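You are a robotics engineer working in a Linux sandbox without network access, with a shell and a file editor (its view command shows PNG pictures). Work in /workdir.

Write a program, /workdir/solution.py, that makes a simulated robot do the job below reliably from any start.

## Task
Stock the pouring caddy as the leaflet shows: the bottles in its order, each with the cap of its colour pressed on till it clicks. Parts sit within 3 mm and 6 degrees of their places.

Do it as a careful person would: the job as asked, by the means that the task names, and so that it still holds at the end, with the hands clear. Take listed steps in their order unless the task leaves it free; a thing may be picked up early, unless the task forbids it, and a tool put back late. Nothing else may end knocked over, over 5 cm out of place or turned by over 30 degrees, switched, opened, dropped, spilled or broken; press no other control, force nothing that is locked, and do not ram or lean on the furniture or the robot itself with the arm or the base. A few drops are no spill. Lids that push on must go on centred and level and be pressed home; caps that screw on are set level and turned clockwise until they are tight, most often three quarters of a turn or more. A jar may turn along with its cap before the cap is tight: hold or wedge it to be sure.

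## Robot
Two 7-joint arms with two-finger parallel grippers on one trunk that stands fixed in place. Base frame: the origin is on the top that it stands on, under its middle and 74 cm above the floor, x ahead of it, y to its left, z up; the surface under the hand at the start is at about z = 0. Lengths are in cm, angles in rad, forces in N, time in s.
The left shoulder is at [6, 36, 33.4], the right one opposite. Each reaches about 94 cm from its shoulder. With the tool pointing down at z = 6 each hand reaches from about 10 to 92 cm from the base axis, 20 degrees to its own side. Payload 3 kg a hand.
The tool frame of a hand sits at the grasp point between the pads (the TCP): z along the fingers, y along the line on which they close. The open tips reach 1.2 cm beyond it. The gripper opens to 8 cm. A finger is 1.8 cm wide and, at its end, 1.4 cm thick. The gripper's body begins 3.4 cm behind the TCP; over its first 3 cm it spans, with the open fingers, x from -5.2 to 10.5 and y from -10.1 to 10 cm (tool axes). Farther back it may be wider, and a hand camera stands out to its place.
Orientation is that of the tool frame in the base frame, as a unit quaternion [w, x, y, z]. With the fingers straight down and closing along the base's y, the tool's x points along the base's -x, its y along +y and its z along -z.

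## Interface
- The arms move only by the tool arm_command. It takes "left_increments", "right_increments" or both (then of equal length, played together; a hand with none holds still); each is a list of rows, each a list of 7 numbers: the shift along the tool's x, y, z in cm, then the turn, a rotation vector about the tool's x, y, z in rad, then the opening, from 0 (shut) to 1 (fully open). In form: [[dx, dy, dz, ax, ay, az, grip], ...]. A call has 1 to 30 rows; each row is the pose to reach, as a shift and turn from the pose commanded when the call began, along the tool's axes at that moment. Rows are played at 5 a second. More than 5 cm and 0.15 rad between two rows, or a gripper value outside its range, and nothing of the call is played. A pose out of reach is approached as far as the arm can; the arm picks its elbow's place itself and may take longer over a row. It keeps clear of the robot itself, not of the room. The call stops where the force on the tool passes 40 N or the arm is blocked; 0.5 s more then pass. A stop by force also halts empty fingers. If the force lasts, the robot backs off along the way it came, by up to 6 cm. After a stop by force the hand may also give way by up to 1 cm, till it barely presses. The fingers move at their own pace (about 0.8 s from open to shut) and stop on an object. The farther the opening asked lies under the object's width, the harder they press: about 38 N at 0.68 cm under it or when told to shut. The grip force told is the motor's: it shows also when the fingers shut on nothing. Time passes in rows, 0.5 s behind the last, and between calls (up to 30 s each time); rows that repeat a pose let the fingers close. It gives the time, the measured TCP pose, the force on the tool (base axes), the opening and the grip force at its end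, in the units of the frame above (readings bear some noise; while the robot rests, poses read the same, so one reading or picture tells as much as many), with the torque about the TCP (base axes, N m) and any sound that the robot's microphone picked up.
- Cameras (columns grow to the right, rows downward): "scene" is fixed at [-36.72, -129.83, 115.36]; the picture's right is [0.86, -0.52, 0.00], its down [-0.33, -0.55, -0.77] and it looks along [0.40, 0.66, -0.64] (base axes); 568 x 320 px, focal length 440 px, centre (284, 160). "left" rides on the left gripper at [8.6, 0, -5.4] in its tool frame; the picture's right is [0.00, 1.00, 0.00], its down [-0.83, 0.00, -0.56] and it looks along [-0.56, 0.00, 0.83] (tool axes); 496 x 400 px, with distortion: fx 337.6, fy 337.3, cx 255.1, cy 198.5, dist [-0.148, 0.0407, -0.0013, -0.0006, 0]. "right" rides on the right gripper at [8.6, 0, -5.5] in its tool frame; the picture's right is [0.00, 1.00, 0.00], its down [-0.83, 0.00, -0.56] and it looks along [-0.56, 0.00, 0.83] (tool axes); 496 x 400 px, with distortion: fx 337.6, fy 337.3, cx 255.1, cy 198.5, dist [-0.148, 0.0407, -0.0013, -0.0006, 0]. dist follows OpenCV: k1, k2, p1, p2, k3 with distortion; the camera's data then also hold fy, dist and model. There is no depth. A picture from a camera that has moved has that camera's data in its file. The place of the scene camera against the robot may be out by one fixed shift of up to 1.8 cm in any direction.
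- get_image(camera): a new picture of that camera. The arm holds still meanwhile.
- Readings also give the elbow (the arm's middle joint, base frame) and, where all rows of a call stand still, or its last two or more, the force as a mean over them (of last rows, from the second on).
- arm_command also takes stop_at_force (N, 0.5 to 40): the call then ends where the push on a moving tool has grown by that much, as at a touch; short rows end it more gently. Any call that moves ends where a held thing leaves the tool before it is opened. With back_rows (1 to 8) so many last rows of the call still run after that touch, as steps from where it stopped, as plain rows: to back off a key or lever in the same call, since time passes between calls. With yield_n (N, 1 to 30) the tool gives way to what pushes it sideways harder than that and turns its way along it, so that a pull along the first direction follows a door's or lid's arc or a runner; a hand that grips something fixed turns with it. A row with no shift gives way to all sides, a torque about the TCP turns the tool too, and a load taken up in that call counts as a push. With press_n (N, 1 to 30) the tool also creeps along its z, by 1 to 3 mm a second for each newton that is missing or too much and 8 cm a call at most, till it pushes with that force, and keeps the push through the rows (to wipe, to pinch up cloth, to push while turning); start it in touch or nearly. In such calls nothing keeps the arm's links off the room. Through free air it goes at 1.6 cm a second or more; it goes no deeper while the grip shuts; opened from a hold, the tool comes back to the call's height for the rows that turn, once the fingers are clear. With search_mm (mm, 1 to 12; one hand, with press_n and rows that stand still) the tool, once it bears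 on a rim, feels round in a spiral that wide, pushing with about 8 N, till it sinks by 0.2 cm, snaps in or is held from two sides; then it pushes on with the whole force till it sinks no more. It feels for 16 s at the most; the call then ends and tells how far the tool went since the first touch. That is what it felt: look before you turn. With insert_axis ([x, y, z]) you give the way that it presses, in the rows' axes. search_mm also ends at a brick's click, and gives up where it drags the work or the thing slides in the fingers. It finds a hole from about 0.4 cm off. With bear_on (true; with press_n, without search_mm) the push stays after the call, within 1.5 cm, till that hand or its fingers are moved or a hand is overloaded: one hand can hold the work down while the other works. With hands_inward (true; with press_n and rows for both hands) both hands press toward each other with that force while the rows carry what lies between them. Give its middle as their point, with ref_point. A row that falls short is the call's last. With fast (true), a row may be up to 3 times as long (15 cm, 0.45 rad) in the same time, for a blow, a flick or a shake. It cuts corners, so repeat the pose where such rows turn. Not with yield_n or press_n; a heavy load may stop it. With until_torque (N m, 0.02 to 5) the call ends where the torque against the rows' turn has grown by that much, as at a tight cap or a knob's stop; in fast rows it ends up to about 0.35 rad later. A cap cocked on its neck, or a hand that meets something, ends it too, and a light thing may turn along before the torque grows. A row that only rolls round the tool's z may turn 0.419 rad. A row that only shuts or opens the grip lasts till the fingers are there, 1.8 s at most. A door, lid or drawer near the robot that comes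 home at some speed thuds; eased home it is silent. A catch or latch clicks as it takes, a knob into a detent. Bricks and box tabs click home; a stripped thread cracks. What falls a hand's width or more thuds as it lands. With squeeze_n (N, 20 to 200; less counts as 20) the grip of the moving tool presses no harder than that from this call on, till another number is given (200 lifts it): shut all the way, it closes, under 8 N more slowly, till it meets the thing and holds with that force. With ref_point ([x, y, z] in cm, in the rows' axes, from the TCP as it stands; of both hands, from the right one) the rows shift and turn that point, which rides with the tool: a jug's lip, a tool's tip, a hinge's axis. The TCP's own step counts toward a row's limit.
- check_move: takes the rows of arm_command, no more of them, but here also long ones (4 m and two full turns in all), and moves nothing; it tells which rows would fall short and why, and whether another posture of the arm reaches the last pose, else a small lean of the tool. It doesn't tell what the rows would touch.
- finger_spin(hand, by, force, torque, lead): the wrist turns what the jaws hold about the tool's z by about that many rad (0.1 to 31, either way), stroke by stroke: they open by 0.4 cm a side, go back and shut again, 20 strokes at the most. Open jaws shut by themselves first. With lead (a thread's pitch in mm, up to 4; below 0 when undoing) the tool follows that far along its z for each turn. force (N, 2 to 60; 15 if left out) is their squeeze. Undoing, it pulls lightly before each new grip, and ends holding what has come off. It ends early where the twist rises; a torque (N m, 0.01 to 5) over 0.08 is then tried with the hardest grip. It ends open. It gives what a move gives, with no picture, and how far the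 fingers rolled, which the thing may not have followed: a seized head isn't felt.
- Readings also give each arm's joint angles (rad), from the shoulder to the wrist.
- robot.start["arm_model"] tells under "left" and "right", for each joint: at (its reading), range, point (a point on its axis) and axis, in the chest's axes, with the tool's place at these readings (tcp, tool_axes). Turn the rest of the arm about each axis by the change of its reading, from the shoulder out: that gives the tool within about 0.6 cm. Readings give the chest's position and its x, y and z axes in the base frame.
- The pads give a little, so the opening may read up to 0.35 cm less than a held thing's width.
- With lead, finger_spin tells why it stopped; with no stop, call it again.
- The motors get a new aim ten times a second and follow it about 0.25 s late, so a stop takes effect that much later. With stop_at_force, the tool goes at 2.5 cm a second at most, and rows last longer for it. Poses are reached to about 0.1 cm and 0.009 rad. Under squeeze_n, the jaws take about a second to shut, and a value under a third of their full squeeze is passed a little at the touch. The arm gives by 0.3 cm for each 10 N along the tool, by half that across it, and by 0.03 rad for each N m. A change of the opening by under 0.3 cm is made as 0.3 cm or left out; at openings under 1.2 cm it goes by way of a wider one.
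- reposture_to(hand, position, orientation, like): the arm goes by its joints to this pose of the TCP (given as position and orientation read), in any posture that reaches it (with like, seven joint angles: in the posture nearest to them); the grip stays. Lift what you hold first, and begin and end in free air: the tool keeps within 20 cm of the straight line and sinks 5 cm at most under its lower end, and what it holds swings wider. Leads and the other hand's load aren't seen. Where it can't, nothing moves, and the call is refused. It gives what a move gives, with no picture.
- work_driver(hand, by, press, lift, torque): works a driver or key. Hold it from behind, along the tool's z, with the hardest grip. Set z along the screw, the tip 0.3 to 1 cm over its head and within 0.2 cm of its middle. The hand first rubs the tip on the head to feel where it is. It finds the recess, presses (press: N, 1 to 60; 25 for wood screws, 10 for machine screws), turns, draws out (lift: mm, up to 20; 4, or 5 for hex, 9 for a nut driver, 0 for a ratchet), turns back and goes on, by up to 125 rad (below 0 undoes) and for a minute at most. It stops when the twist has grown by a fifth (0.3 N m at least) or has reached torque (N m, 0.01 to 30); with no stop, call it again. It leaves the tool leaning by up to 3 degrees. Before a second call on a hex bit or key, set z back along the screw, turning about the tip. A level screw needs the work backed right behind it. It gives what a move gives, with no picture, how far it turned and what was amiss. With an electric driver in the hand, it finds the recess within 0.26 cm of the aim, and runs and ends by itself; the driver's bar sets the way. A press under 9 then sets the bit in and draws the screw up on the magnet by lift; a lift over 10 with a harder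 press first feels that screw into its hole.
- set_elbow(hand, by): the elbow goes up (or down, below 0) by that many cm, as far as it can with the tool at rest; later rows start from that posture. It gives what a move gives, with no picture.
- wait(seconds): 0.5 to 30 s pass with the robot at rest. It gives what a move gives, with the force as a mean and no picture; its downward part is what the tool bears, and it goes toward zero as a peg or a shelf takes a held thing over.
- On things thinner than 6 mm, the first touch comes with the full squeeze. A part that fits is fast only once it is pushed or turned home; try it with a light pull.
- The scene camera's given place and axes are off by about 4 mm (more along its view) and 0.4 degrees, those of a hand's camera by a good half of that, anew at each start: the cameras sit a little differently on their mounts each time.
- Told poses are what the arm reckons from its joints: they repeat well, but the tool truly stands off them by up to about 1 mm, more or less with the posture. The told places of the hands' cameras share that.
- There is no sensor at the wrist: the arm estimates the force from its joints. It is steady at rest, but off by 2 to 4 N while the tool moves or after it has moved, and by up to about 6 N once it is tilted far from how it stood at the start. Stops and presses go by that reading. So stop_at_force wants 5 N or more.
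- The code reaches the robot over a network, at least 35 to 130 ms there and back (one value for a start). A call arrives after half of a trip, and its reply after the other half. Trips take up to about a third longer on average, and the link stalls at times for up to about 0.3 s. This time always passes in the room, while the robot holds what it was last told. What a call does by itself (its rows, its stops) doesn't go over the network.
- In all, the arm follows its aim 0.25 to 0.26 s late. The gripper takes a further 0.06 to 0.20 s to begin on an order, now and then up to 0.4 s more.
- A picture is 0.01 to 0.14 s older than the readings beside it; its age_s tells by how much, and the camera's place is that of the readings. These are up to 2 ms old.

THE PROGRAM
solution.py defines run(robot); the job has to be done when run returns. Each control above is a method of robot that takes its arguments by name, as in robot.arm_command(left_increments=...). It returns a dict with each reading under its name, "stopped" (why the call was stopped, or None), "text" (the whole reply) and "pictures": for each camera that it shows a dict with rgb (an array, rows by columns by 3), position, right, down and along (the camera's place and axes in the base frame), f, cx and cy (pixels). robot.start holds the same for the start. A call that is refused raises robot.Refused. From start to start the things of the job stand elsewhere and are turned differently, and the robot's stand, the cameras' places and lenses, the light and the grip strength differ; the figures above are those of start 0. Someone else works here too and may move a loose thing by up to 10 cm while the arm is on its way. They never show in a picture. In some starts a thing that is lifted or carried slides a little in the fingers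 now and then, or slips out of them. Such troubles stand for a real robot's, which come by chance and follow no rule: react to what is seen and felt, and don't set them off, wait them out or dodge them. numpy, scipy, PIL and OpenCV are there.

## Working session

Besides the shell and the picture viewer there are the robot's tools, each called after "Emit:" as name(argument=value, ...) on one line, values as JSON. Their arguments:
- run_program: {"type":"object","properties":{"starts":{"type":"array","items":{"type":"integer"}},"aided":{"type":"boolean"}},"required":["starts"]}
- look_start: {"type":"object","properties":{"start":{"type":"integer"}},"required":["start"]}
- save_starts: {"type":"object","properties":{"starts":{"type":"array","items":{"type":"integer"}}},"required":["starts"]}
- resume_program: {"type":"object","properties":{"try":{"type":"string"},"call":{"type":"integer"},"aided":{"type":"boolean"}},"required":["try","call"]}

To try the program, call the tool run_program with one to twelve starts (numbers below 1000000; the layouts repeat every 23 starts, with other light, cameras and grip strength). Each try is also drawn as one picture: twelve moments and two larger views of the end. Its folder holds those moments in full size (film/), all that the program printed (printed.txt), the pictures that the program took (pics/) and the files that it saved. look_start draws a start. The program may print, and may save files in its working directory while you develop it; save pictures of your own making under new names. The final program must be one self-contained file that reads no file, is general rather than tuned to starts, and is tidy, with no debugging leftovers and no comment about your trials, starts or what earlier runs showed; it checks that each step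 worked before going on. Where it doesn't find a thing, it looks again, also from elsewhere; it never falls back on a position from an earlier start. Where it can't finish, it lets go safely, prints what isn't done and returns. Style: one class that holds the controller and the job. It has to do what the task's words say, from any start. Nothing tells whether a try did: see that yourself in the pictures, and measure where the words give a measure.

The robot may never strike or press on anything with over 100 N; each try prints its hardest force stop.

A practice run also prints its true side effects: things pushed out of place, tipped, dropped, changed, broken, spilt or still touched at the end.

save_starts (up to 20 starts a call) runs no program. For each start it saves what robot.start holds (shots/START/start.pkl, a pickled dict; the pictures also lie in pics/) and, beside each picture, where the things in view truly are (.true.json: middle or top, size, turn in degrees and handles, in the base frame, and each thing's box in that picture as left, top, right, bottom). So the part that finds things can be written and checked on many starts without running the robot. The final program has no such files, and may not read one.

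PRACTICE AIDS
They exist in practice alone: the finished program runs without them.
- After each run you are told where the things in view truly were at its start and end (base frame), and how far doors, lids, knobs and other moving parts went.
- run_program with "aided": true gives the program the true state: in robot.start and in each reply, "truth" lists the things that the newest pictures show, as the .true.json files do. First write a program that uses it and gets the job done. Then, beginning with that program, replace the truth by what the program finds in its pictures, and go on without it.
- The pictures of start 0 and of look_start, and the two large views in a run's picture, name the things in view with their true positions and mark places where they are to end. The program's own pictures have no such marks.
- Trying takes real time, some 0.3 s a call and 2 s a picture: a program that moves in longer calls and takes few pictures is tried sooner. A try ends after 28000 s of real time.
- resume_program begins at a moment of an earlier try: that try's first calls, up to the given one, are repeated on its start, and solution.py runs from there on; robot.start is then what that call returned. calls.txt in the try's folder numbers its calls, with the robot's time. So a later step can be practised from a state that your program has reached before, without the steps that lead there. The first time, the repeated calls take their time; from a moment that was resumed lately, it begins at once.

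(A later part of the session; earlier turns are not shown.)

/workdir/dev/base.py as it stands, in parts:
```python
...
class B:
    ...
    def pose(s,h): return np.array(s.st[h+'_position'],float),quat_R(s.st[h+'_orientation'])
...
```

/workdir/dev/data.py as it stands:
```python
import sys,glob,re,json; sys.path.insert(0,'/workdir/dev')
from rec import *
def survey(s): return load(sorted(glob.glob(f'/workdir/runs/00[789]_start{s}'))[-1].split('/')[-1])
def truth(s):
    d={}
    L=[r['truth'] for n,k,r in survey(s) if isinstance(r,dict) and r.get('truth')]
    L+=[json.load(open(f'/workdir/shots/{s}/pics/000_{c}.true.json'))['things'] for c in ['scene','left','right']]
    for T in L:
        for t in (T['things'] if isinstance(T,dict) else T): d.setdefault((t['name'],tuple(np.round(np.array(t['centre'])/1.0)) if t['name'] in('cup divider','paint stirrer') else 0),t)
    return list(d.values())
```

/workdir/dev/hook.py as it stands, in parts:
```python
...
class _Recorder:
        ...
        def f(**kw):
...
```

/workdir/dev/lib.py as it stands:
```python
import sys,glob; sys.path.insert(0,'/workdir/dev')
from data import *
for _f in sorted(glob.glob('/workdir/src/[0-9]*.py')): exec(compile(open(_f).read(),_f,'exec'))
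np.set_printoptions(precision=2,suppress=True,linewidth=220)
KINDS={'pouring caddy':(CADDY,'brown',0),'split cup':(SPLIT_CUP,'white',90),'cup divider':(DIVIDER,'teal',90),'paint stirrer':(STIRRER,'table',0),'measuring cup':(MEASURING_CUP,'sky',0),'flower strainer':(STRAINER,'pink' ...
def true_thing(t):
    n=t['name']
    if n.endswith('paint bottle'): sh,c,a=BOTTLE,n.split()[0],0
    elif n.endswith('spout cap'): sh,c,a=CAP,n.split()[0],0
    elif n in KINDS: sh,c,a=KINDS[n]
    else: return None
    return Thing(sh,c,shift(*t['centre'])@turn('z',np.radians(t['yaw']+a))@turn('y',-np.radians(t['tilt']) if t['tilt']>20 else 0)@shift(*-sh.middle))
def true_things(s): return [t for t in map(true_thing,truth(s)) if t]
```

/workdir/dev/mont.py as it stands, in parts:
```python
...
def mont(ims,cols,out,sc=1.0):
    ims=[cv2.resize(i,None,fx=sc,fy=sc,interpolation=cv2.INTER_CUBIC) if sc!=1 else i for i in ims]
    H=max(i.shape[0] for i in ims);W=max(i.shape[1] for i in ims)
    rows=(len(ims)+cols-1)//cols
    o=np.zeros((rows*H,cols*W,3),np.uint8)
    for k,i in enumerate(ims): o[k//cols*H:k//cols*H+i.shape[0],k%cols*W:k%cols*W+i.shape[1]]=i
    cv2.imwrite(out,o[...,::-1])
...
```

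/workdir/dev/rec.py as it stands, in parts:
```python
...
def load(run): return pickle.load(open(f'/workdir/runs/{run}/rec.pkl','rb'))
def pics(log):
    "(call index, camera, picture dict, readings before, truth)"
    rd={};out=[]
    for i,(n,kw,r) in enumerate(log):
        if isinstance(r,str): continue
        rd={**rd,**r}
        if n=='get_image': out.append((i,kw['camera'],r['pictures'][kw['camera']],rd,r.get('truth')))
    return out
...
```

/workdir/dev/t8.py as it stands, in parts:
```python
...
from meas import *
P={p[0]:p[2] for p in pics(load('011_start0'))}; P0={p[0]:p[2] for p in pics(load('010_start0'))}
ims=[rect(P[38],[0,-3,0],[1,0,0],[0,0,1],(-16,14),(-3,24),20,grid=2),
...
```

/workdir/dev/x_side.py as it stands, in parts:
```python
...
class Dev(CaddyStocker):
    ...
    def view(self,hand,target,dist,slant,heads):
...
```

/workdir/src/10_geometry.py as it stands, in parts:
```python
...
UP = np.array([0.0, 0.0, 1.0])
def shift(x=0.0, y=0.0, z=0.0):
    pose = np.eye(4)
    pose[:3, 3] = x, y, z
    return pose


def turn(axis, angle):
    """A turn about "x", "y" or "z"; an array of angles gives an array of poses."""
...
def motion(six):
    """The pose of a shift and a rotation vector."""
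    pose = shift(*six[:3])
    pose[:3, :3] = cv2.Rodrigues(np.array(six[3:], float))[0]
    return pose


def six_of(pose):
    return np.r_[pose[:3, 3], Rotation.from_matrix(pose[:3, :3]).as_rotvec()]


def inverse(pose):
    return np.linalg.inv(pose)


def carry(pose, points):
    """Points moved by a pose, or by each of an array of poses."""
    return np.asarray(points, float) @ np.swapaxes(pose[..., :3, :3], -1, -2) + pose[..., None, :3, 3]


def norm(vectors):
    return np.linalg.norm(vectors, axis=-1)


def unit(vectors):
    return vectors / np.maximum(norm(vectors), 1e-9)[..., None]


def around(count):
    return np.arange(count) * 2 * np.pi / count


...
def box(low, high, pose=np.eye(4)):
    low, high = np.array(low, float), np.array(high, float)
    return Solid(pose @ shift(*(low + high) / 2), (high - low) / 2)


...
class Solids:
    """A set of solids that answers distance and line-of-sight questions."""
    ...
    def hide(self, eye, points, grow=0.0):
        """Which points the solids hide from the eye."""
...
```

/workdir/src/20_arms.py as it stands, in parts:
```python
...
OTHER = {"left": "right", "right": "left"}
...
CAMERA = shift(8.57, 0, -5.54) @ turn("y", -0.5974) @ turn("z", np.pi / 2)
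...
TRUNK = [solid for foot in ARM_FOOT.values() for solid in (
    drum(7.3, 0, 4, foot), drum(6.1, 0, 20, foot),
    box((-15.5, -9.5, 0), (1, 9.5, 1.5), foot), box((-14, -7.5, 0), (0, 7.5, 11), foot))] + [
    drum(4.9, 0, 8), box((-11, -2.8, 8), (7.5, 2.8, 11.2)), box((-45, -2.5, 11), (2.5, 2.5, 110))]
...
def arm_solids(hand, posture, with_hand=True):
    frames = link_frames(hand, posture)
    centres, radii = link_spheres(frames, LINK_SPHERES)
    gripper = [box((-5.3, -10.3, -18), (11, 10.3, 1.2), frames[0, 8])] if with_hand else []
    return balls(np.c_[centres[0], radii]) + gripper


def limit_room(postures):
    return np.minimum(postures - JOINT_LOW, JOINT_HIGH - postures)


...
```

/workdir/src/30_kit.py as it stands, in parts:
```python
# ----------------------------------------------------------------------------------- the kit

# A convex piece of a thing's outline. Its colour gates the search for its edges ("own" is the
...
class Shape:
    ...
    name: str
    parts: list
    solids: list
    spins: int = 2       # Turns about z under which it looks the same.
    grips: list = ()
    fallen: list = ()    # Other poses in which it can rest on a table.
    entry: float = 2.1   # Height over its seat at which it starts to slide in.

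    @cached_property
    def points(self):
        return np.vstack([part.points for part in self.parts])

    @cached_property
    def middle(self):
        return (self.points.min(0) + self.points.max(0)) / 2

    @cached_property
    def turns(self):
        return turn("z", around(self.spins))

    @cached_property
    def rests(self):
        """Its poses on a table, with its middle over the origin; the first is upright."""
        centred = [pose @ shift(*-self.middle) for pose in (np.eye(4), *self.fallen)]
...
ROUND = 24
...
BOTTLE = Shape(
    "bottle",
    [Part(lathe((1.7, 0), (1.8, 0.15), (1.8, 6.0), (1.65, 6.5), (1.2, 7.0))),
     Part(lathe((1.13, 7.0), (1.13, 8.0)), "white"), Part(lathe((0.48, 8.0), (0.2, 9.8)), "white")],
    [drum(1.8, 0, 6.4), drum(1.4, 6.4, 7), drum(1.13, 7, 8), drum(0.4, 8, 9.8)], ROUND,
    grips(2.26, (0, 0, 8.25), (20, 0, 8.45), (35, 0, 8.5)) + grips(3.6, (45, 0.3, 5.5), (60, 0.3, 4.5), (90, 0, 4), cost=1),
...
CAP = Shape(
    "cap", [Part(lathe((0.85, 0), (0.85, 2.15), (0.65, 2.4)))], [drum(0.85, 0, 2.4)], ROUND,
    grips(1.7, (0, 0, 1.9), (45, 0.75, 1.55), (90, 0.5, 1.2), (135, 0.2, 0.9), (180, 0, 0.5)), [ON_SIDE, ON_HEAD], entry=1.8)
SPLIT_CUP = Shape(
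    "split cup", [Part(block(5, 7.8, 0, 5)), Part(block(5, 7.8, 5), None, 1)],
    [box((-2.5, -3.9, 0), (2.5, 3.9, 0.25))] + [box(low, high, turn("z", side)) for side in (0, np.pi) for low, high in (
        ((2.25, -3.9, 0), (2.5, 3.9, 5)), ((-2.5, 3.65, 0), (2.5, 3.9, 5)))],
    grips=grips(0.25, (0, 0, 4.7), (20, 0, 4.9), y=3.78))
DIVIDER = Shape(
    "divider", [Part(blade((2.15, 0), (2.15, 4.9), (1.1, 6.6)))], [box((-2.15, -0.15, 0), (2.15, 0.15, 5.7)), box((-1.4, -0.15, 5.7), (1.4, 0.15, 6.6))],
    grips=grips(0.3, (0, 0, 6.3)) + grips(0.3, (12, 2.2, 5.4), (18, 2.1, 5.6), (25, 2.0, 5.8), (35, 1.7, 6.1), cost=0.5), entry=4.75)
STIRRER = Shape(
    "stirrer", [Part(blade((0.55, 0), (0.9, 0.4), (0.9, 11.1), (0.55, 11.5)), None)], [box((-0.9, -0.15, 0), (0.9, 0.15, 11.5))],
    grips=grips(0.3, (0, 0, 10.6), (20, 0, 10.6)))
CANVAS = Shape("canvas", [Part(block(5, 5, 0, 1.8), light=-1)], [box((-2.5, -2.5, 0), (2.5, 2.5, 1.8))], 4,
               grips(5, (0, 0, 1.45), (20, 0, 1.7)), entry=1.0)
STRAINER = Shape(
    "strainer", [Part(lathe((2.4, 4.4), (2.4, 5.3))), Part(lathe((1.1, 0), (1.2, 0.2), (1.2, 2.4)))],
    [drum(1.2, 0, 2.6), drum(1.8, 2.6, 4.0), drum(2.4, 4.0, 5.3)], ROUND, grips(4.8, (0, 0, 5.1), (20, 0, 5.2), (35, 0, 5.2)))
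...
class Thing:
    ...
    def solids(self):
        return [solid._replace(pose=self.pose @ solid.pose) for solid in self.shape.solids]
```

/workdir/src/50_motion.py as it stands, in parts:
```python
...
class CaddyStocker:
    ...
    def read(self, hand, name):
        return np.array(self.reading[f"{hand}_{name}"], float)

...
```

View /workdir/pics/m.png

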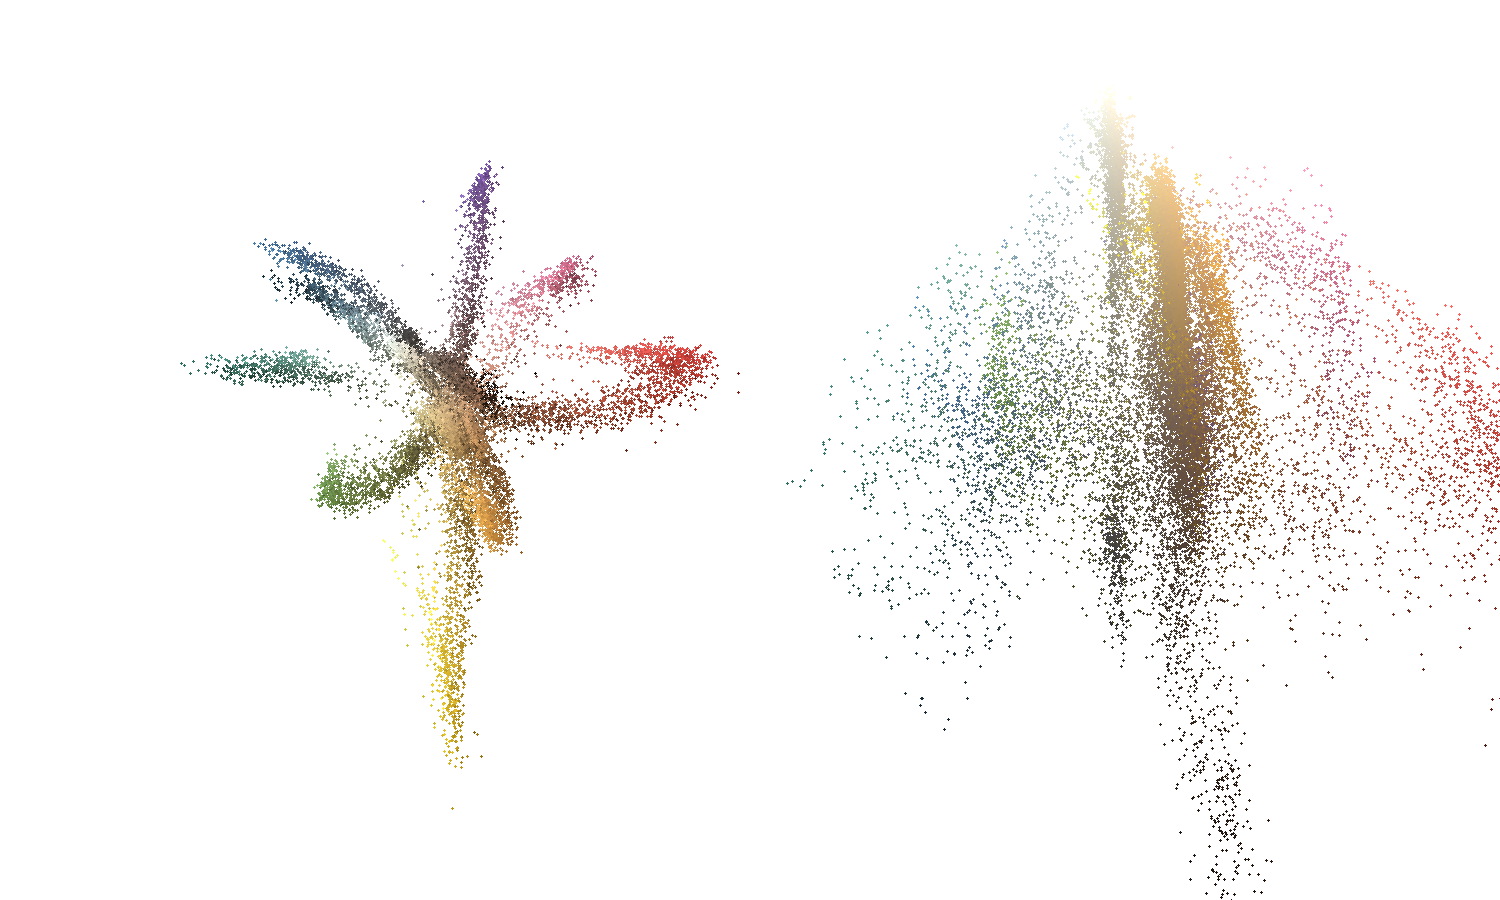

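```bash
cd /workdir && cat > src/40_vision.py <<'E'
# ------------------------------------------------------------------------------------ vision

# A tone is (log red/green, log blue/green, log brightness), taken against the table's own tone.
WOOD = np.array([0.17, -0.29, 5.1])
# Glossy things mirror the table, so each colour lies on a ray from it: the ray's end, where on it
# the colour sets in, and its range of brightness.
COLOURS = {
    "green": ((-0.43, -0.20), 0.35, (-2, 2)), "red": ((0.78, 0.18), 0.30, (-2, 2)),
    "yellow": ((-0.03, -0.75), 0.35, (-0.9, 2)), "purple": ((0.08, 0.82), 0.45, (-2, 2)),
    "orange": ((0.12, -0.30), 0.45, (-0.9, 2)), "blue": ((-0.52, 0.58), 0.55, (-2, 2)),
    "pink": ((0.36, 0.52), 0.45, (-2, 2)), "sky": ((-0.38, 0.43), 0.68, (-2, 2)),
    "teal": ((-0.64, 0.21), 0.40, (-2, 2)), "white": ((-0.15, 0.24), 0.55, (-0.6, 2)),
    "black": ((-0.14, 0.30), 0.55, (-3, -0.5)), "brown": ((0.02, 0.17), 0.40, (-3, -0.2))}
MUTED = ("white", "black", "brown")
CELL = 0.4  # Side of a cell in maps of the table.
Fit = namedtuple("Fit", "quality pose")


def tones_of(rgb):
    logs = np.log(rgb + 10)
    return np.stack([logs[..., 0] - logs[..., 1], logs[..., 2] - logs[..., 1], logs.mean(-1)], axis=-1)


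def ramp(values, middle, width):
    return np.clip((values - middle) / width + 0.5, 0, 1)


def likeness(tones, colour):
    """How much tones are like a colour, from 0 to 1."""
    if colour == "wood":
        return ramp(-norm(tones[..., :2]), -0.1, 0.06) * ramp(tones[..., 2], -0.7, 0.3)
    end, onset, (darkest, lightest) = COLOURS[colour]
    length = np.hypot(*end)
    along = (tones[..., 0] * end[0] + tones[..., 1] * end[1]) / length
    aside = (tones[..., 0] * end[1] - tones[..., 1] * end[0]) / length
    like = ramp(along / length, onset, 0.25) * ramp(0.06 + 0.17 * along - np.abs(aside), 0, 0.08)
    if colour in MUTED:
        like *= ramp(-along, -length - 0.14, 0.08)
    return like * ramp(tones[..., 2], darkest, 0.2) * ramp(-tones[..., 2], -lightest, 0.2)


@dataclass(eq=False)
class Picture:
    """A hand camera's picture, with the tool's pose and the parts of the robot that may hide things."""
    data: dict
    hand: str
    tool: np.ndarray
    mount: np.ndarray
    robot: list
    wood: np.ndarray = field(default_factory=WOOD.copy)

    @property
    def eye(self):
        return (self.tool @ self.mount)[:3, 3]

    @cached_property
    def rgb(self):
        return cv2.GaussianBlur(np.asarray(self.data["rgb"], np.float32), (0, 0), 0.6)

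    def project(self, points):
        x, y, depth = carry(inverse(self.tool @ self.mount), points).T
        x, y = (np.clip(value / np.maximum(depth, 1e-3), -3, 3) for value in (x, y))
        k1, k2, p1, p2, k3 = self.data["dist"]
        r2 = x * x + y * y
        gain = 1 + r2 * (k1 + r2 * (k2 + r2 * k3)) + 2 * (p1 * y + p2 * x)
        return np.c_[(x * gain + p2 * r2) * self.data["f"] + self.data["cx"], (y * gain + p1 * r2) * self.data["fy"] + self.data["cy"]]

    def shows(self, points, solids=()):
        """Which points are in the frame and not hidden by the robot or by the solids."""
        pixels = self.project(points)
        shown = ((pixels > 3) & (pixels < np.array(self.rgb.shape[1::-1]) - 4)).all(1)
        for hiders, grow in ((self.robot, 0.15), (solids, -0.07)):
            if len(hiders) and shown.any():
                shown[shown] = ~Solids(hiders).hide(self.eye, points[shown], grow)
        return shown

    def sample(self, pixels):
        flat = pixels.reshape(-1, 2).astype(np.float32)
        rows = np.resize(flat, (len(flat) // 512 + 1, 512, 2))
        values = cv2.remap(self.rgb, rows, None, cv2.INTER_LINEAR, borderMode=cv2.BORDER_REPLICATE)
        return values.reshape(-1, 3)[:len(flat)].reshape(*pixels.shape[:-1], 3)

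    def tones(self, points):
        return tones_of(self.sample(self.project(points))) - self.wood

    def balance(self, solids):
        """Measures the table's tone in this picture's light."""
        points = table_grid((0, self.eye[1] - 40), (46, self.eye[1] + 40), 1.0).reshape(-1, 3)
        tones = tones_of(self.sample(self.project(points[self.shows(points, solids)])))
        for width in (0.16, 0.12, 0.08):
            near = tones[norm(tones[:, :2] - self.wood[:2]) < width]
            if len(near) > 60:
                self.wood = np.median(near[near[:, 2] > np.percentile(near[:, 2], 80) - 0.35], axis=0)


def table_grid(low, high, cell=CELL):
    return np.stack(np.meshgrid(np.arange(low[0], high[0], cell), np.arange(low[1], high[1], cell), 0.0, indexing="ij"), -1)[:, :, 0]


def outline(picture, thing, solids):
    """Where the thing's edges should be seen: points, their outward normals in the picture, their parts."""
    eye = carry(inverse(thing.pose), [picture.eye])[0]
    pieces = []
    for index, part in enumerate(thing.shape.parts):
        ahead = unit(np.clip(eye, part.points.min(0), part.points.max(0)) - eye)
        right = unit(np.cross(ahead, (0.31, 0.53, 0.79)))
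        rays = (part.points - eye) @ np.c_[right, np.cross(ahead, right), ahead]
        hull = cv2.convexHull(np.float32(1000 * rays[:, :2] / rays[:, 2:]), returnPoints=False).ravel()
        corners = part.points[np.r_[hull, hull[0]]]
        sides = np.diff(corners, axis=0)
        run = np.r_[0, np.cumsum(norm(np.cross(sides, unit(corners[:-1] + sides / 2 - eye))))]
        step = max(3 * norm(part.points.mean(0) - eye) / picture.data["f"], run[-1] / 130)
        places = np.interp(np.arange(step / 2, run[-1], step), run, np.arange(len(run)))
        side = places.astype(int)
        pieces.append((corners[side] + sides[side] * (places - side)[:, None], unit(sides[side]), np.full(len(side), index)))
    points, tangents, parts = (np.concatenate(column) for column in zip(*pieces))
    points, tangents = carry(thing.pose, points), tangents @ thing.pose[:3, :3].T
    shown = picture.shows(points, list(solids) + thing.solids)
    points, tangents = points[shown], tangents[shown]
    along = unit(picture.project(points + 0.01 * tangents) - picture.project(points))
    return points, np.c_[along[:, 1], -along[:, 0]], parts[shown]


def edge_profiles(picture, thing, points, normals, parts, span):
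    """Along each normal, pixel by pixel: how much the picture has the wanted edge, and its exact offset."""
    offsets = np.arange(-span - 5, span + 6)
    pixels = picture.project(points)[:, None] + offsets[:, None] * normals[:, None]
    sideways = np.c_[-normals[:, 1], normals[:, 0]][:, None]
    rgb = sum(picture.sample(pixels + step * sideways) for step in (-1.3, 0, 1.3)) / 3
    change = np.gradient(rgb, axis=1)
    slope = norm(change)
    before, here, after = slope[:, 4:-6], slope[:, 5:-5], slope[:, 6:-4]
    strength = here / (rgb[:, 5:-5].mean(-1) + 40)
    scores = strength ** 2 / (strength ** 2 + 0.04 ** 2) * (0.8 + 0.2 * np.tanh(strength / 0.2)) * (here >= before) * (here > after)
    for index, part in enumerate(thing.shape.parts):
        own = parts == index
        if part.light:
            scores[own] *= np.where(change[own, 5:-5].sum(-1) * part.light < 0, 1, 0.2)
        if part.colour:
            like = likeness(tones_of(rgb[own]) - picture.wood, thing.colour if part.colour == "own" else part.colour)
            inside, outside = np.maximum(like[:, 1:-9], like[:, 3:-7]), like[:, 8:-2]
            scores[own] *= (0.3 + 0.7 * inside) * (1 - 0.7 * outside)
    return scores, offsets[5:-5] + 0.5 * (before - after) / np.minimum(before - 2 * here + after, -1e-6)


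def fit(thing, pictures, solids, spread, axes=np.eye(4)):
    """The pose in which the thing's edges match the pictures best, and how well, from 0 to 1.

    spread tells how far the present pose may be off: shifts along and turns about the axes,
    which pass through the thing's middle unless they are given with an origin of their own.
    """
    pivot = axes if axes[:3, 3].any() else shift(*thing.middle) @ axes
    spread, start, moved = np.array(spread, float), thing.pose, np.zeros(6)
    for first in (True, False, False):
        thing = replace(thing, pose=pivot @ motion(moved * spread) @ inverse(pivot) @ start)
        nudges = [pivot @ motion(step) @ inverse(pivot) for step in 1e-3 * np.diag(spread)]
        seen = [(picture, *outline(picture, thing, solids)) for picture in pictures if picture.shows(carry(thing.pose, thing.shape.probes)).any()]
        seen = [view for view in seen if len(view[1]) > 10]
        if not seen:
            return Fit(0.0, start)
        jacobian = np.vstack([np.transpose([((picture.project(carry(nudge, points)) - picture.project(points)) * normals).sum(1) * 1e3
                                            for nudge in nudges]) for picture, points, normals, _ in seen])
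        span = int(np.clip(2.5 * norm(jacobian).max(), 5, 40)) if first else 5
        scores, offsets = (np.vstack(column) for column in zip(*(edge_profiles(view[0], thing, *view[1:], span) for view in seen)))
        rows, step = np.arange(len(scores)), np.zeros(6)
        if first:
            guesses = np.random.default_rng(0).normal(size=(1200, 6)) * np.linspace(0, 1.5, 1200)[:, None] * (spread > 0)
            blurred = ndimage.grey_dilation(scores, structure=-0.9 / (1 + span / 4) * np.abs(np.arange(-span // 3, span // 3 + 1))[None])
            columns = np.clip(np.rint(guesses @ jacobian.T).astype(int) + span, 0, 2 * span)
            step = guesses[np.argmax(blurred[rows, columns].mean(1) - 0.004 * norm(guesses) ** 2)]
        for width in (2.5, 2.0, 1.5, 1.2, 1.0):
            pull = scores * np.exp(-0.5 * ((offsets - (jacobian @ step)[:, None]) / width) ** 2)
            weights, targets = pull.max(1), offsets[rows, pull.argmax(1)]
            weighted = jacobian.T * weights / 1.5 ** 2
            step = np.linalg.solve(weighted @ jacobian + np.eye(6), weighted @ targets - moved)
        moved = moved + step
    return Fit(weights.sum() / (len(weights) + 5), pivot @ motion(moved * spread) @ inverse(pivot) @ start)


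def table_views(pictures, grid, height, solids):
    """For each picture the tones at the grid's points, raised to a height, and where it shows them."""
    points = grid.reshape(-1, 3) + height * UP
    coarse = grid[::2, ::2] + height * UP
    for picture in pictures:
        shown = picture.shows(coarse.reshape(-1, 3), solids).reshape(coarse.shape[:2]).repeat(2, 0).repeat(2, 1)
        shown = shown[:grid.shape[0], :grid.shape[1]]
        if shown.any():
            yield picture.tones(points[shown.ravel()]), shown


def likely_poses(thing, rest, views, grid, count):
    """The poses of that rest in which the thing's footprint covers most of its colour in the views."""
    total, seen = np.zeros((2, *grid.shape[:2]), np.float32)
    for tones, shown in views:
        total[shown] += likeness(tones, thing.colour)
        seen += shown
    votes = total / np.maximum(seen, 1)
    corners = carry(rest, thing.shape.points)
    radius = norm(corners[:, :2]).max()
    is_round = thing.shape.spins == ROUND and abs(rest[2, 2]) > 0.9
    angles = [0.0] if is_round else around(2 * int(6 + radius))[:int(6 + radius)]
    size = int(radius / CELL) + 4
    scores = []
    for angle in angles:
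        cells = carry(turn("z", angle), corners)[:, 1::-1] / CELL + size
        inside = cv2.fillConvexPoly(np.zeros((2 * size + 1,) * 2, np.float32), cv2.convexHull(np.int32(cells * 16)), 1, shift=4)
        ring = cv2.dilate(inside, np.ones((7, 7))) - cv2.dilate(inside, np.ones((3, 3)))
        scores.append(cv2.filter2D(votes, -1, inside / inside.sum() - ring / ring.sum(), borderType=cv2.BORDER_CONSTANT))
    best, angle = np.max(scores, axis=0), np.take(angles, np.argmax(scores, axis=0))
    peaks = np.argwhere((best == ndimage.maximum_filter(best, 9)) & (best > max(0.08, 0.4 * best.max())))
    return [shift(*grid[i, j]) @ turn("z", angle[i, j]) @ rest for i, j in sorted(peaks.tolist(), key=lambda peak: -best[tuple(peak)])[:count]]
E
python3 - <<'E'
s=open('/workdir/src/30_kit.py').read()
s=s.replace('''    @cached_property
    def turns(self):''','''    @cached_property
    def probes(self):
        """Points spread through it."""
        rng = np.random.default_rng(0)
        return self.points[rng.integers(len(self.points), size=(60, 3))].mean(1)

    @cached_property
    def turns(self):''').replace("# ----------------------------------------------------------------------------------- the kit\n","# ----------------------------------------------------------------------------------- the kit\n")
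open('/workdir/src/30_kit.py','w').write(s)
s=open('/workdir/src/20_arms.py').read()
s=s.replace('''def limit_room''','''def finger_solids(tool, gap):
    return [box(low, high, tool @ turn("z", side) @ shift(y=gap / 2)) for side in (0, np.pi) for low, high in (
        ((-0.9, 0, -0.55), (0.9, 1.4, 1.2)), ((-1, 0.7, -1.6), (1, 2.3, -0.55)), ((-1.05, 0, -3.4), (1.05, 2.7, -1.6)))]


def limit_room''')
open('/workdir/src/20_arms.py','w').write(s)
E
cat >> dev/lib.py <<'E'
def tool_of(rd,h):
    T=shift(*rd[h+'_position']); T[:3,:3]=Rotation.from_quat(np.roll(rd[h+'_orientation'],-1)).as_matrix(); return T
def pictures_of(log,mounts=None):
    out=[]
    for i,c,p,rd,_ in pics(log):
        if c=='scene': continue
        T=tool_of(rd,c); o=OTHER[c]
        P=Picture(p,c,T,(mounts or {}).get(c,CAMERA),finger_solids(T,rd[c+'_finger_gap'])+TRUNK+arm_solids(o,np.array(rd[o+'_joint angles']))+arm_solids(c,np.array(rd[c+'_joint angles']),False)[:12])
        P.balance([]); P.index=i; P.rd=rd; out.append(P)
    return out
def draw(P,things,solids=(),sc=2,crop=None,col=(0,255,0)):
    im=cv2.resize(P.data['rgb'],None,fx=sc,fy=sc,interpolation=cv2.INTER_CUBIC); al=[]
    for t in things:
        pts,n,_=outline(P,t,solids); uv=(P.project(pts)+.5)*sc-.5 if len(pts) else np.zeros((0,2)); al.append(uv)
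        for u in uv: cv2.circle(im,tuple(np.int32(u*16)),12,col,-1,shift=4)
    if crop:
        c=np.vstack(al).mean(0).astype(int); im=cv2.copyMakeBorder(im,crop,crop,crop,crop,0)[c[1]:c[1]+2*crop,c[0]:c[0]+2*crop]
    return np.ascontiguousarray(im[::-1,::-1])
E
cat > dev/t11.py <<'E'
from lib import *
import time
Ps=pictures_of(load('011_start0'))+pictures_of(load('010_start0'))
T=true_things(0); S=lambda t:[x for o in T if o is not t for x in o.solids]
ims=[]
for k,shape,col in [(1,SPLIT_CUP,0),(2,SPLIT_CUP,0),(4,CANVAS,0),(17,STRAINER,0),(18,STRAINER,0),(11,DIVIDER,0),(12,STIRRER,0),(13,STIRRER,0),(15,BOTTLE,'red'),(5,BOTTLE,'yellow'),(0,CAP,'red'),(1,CAP,'orange')]:
    t=[t for t in T if t.shape is shape and (not col or t.colour==col)][0]
    t0=time.time(); f=fit(t,[Ps[k]],S(t),(.3,.3,0,0,0,.1 if shape.spins<ROUND else .5*(shape is CAP))); print(k,t,round(f.quality,2),six_of(inverse(t.pose)@f.pose),round(time.time()-t0,3))
    ims.append(draw(Ps[k],[replace(t,pose=f.pose)],S(t),2.5 if shape is not CAP else 5,220))
mont(ims,4,'pics/m.png')
E
python3 dev/t11.py
```

```text
1 white split cup 0.62 [ 0.2 -0.2  0.   0.   0.  -0. ] 0.016
2 white split cup 0.88 [ 0.11 -0.15  0.    0.    0.   -0.01] 0.015
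4 black canvas 0.79 [ 0.03 -0.14  0.    0.    0.    0.  ] 0.01
17 pink strainer 0.44 [-0.16 -0.01  0.    0.    0.    0.  ] 0.01
18 pink strainer 0.53 [-0.2  -0.06  0.    0.    0.    0.  ] 0.009
11 teal divider 0.28 [ 0.1   0.22  0.    0.    0.   -0.03] 0.008
12 table stirrer 0.44 [ 0.01  0.11  0.    0.    0.   -0.11] 0.008
13 table stirrer 0.43 [ 0.09 -0.09  0.    0.    0.   -0.11] 0.007
15 red bottle 0.64 [-0.02 -0.07  0.    0.    0.    0.  ] 0.011
5 yellow bottle 0.39 [-0.14 -0.22  0.    0.    0.   -0.  ] 0.011
0 red cap 0.59 [ 0.   -0.24 -0.15  0.03 -0.    0.  ] 0.007
1 orange cap 0.3 [ 0.    0.   -0.14  0.09  0.    0.  ] 0.008
```

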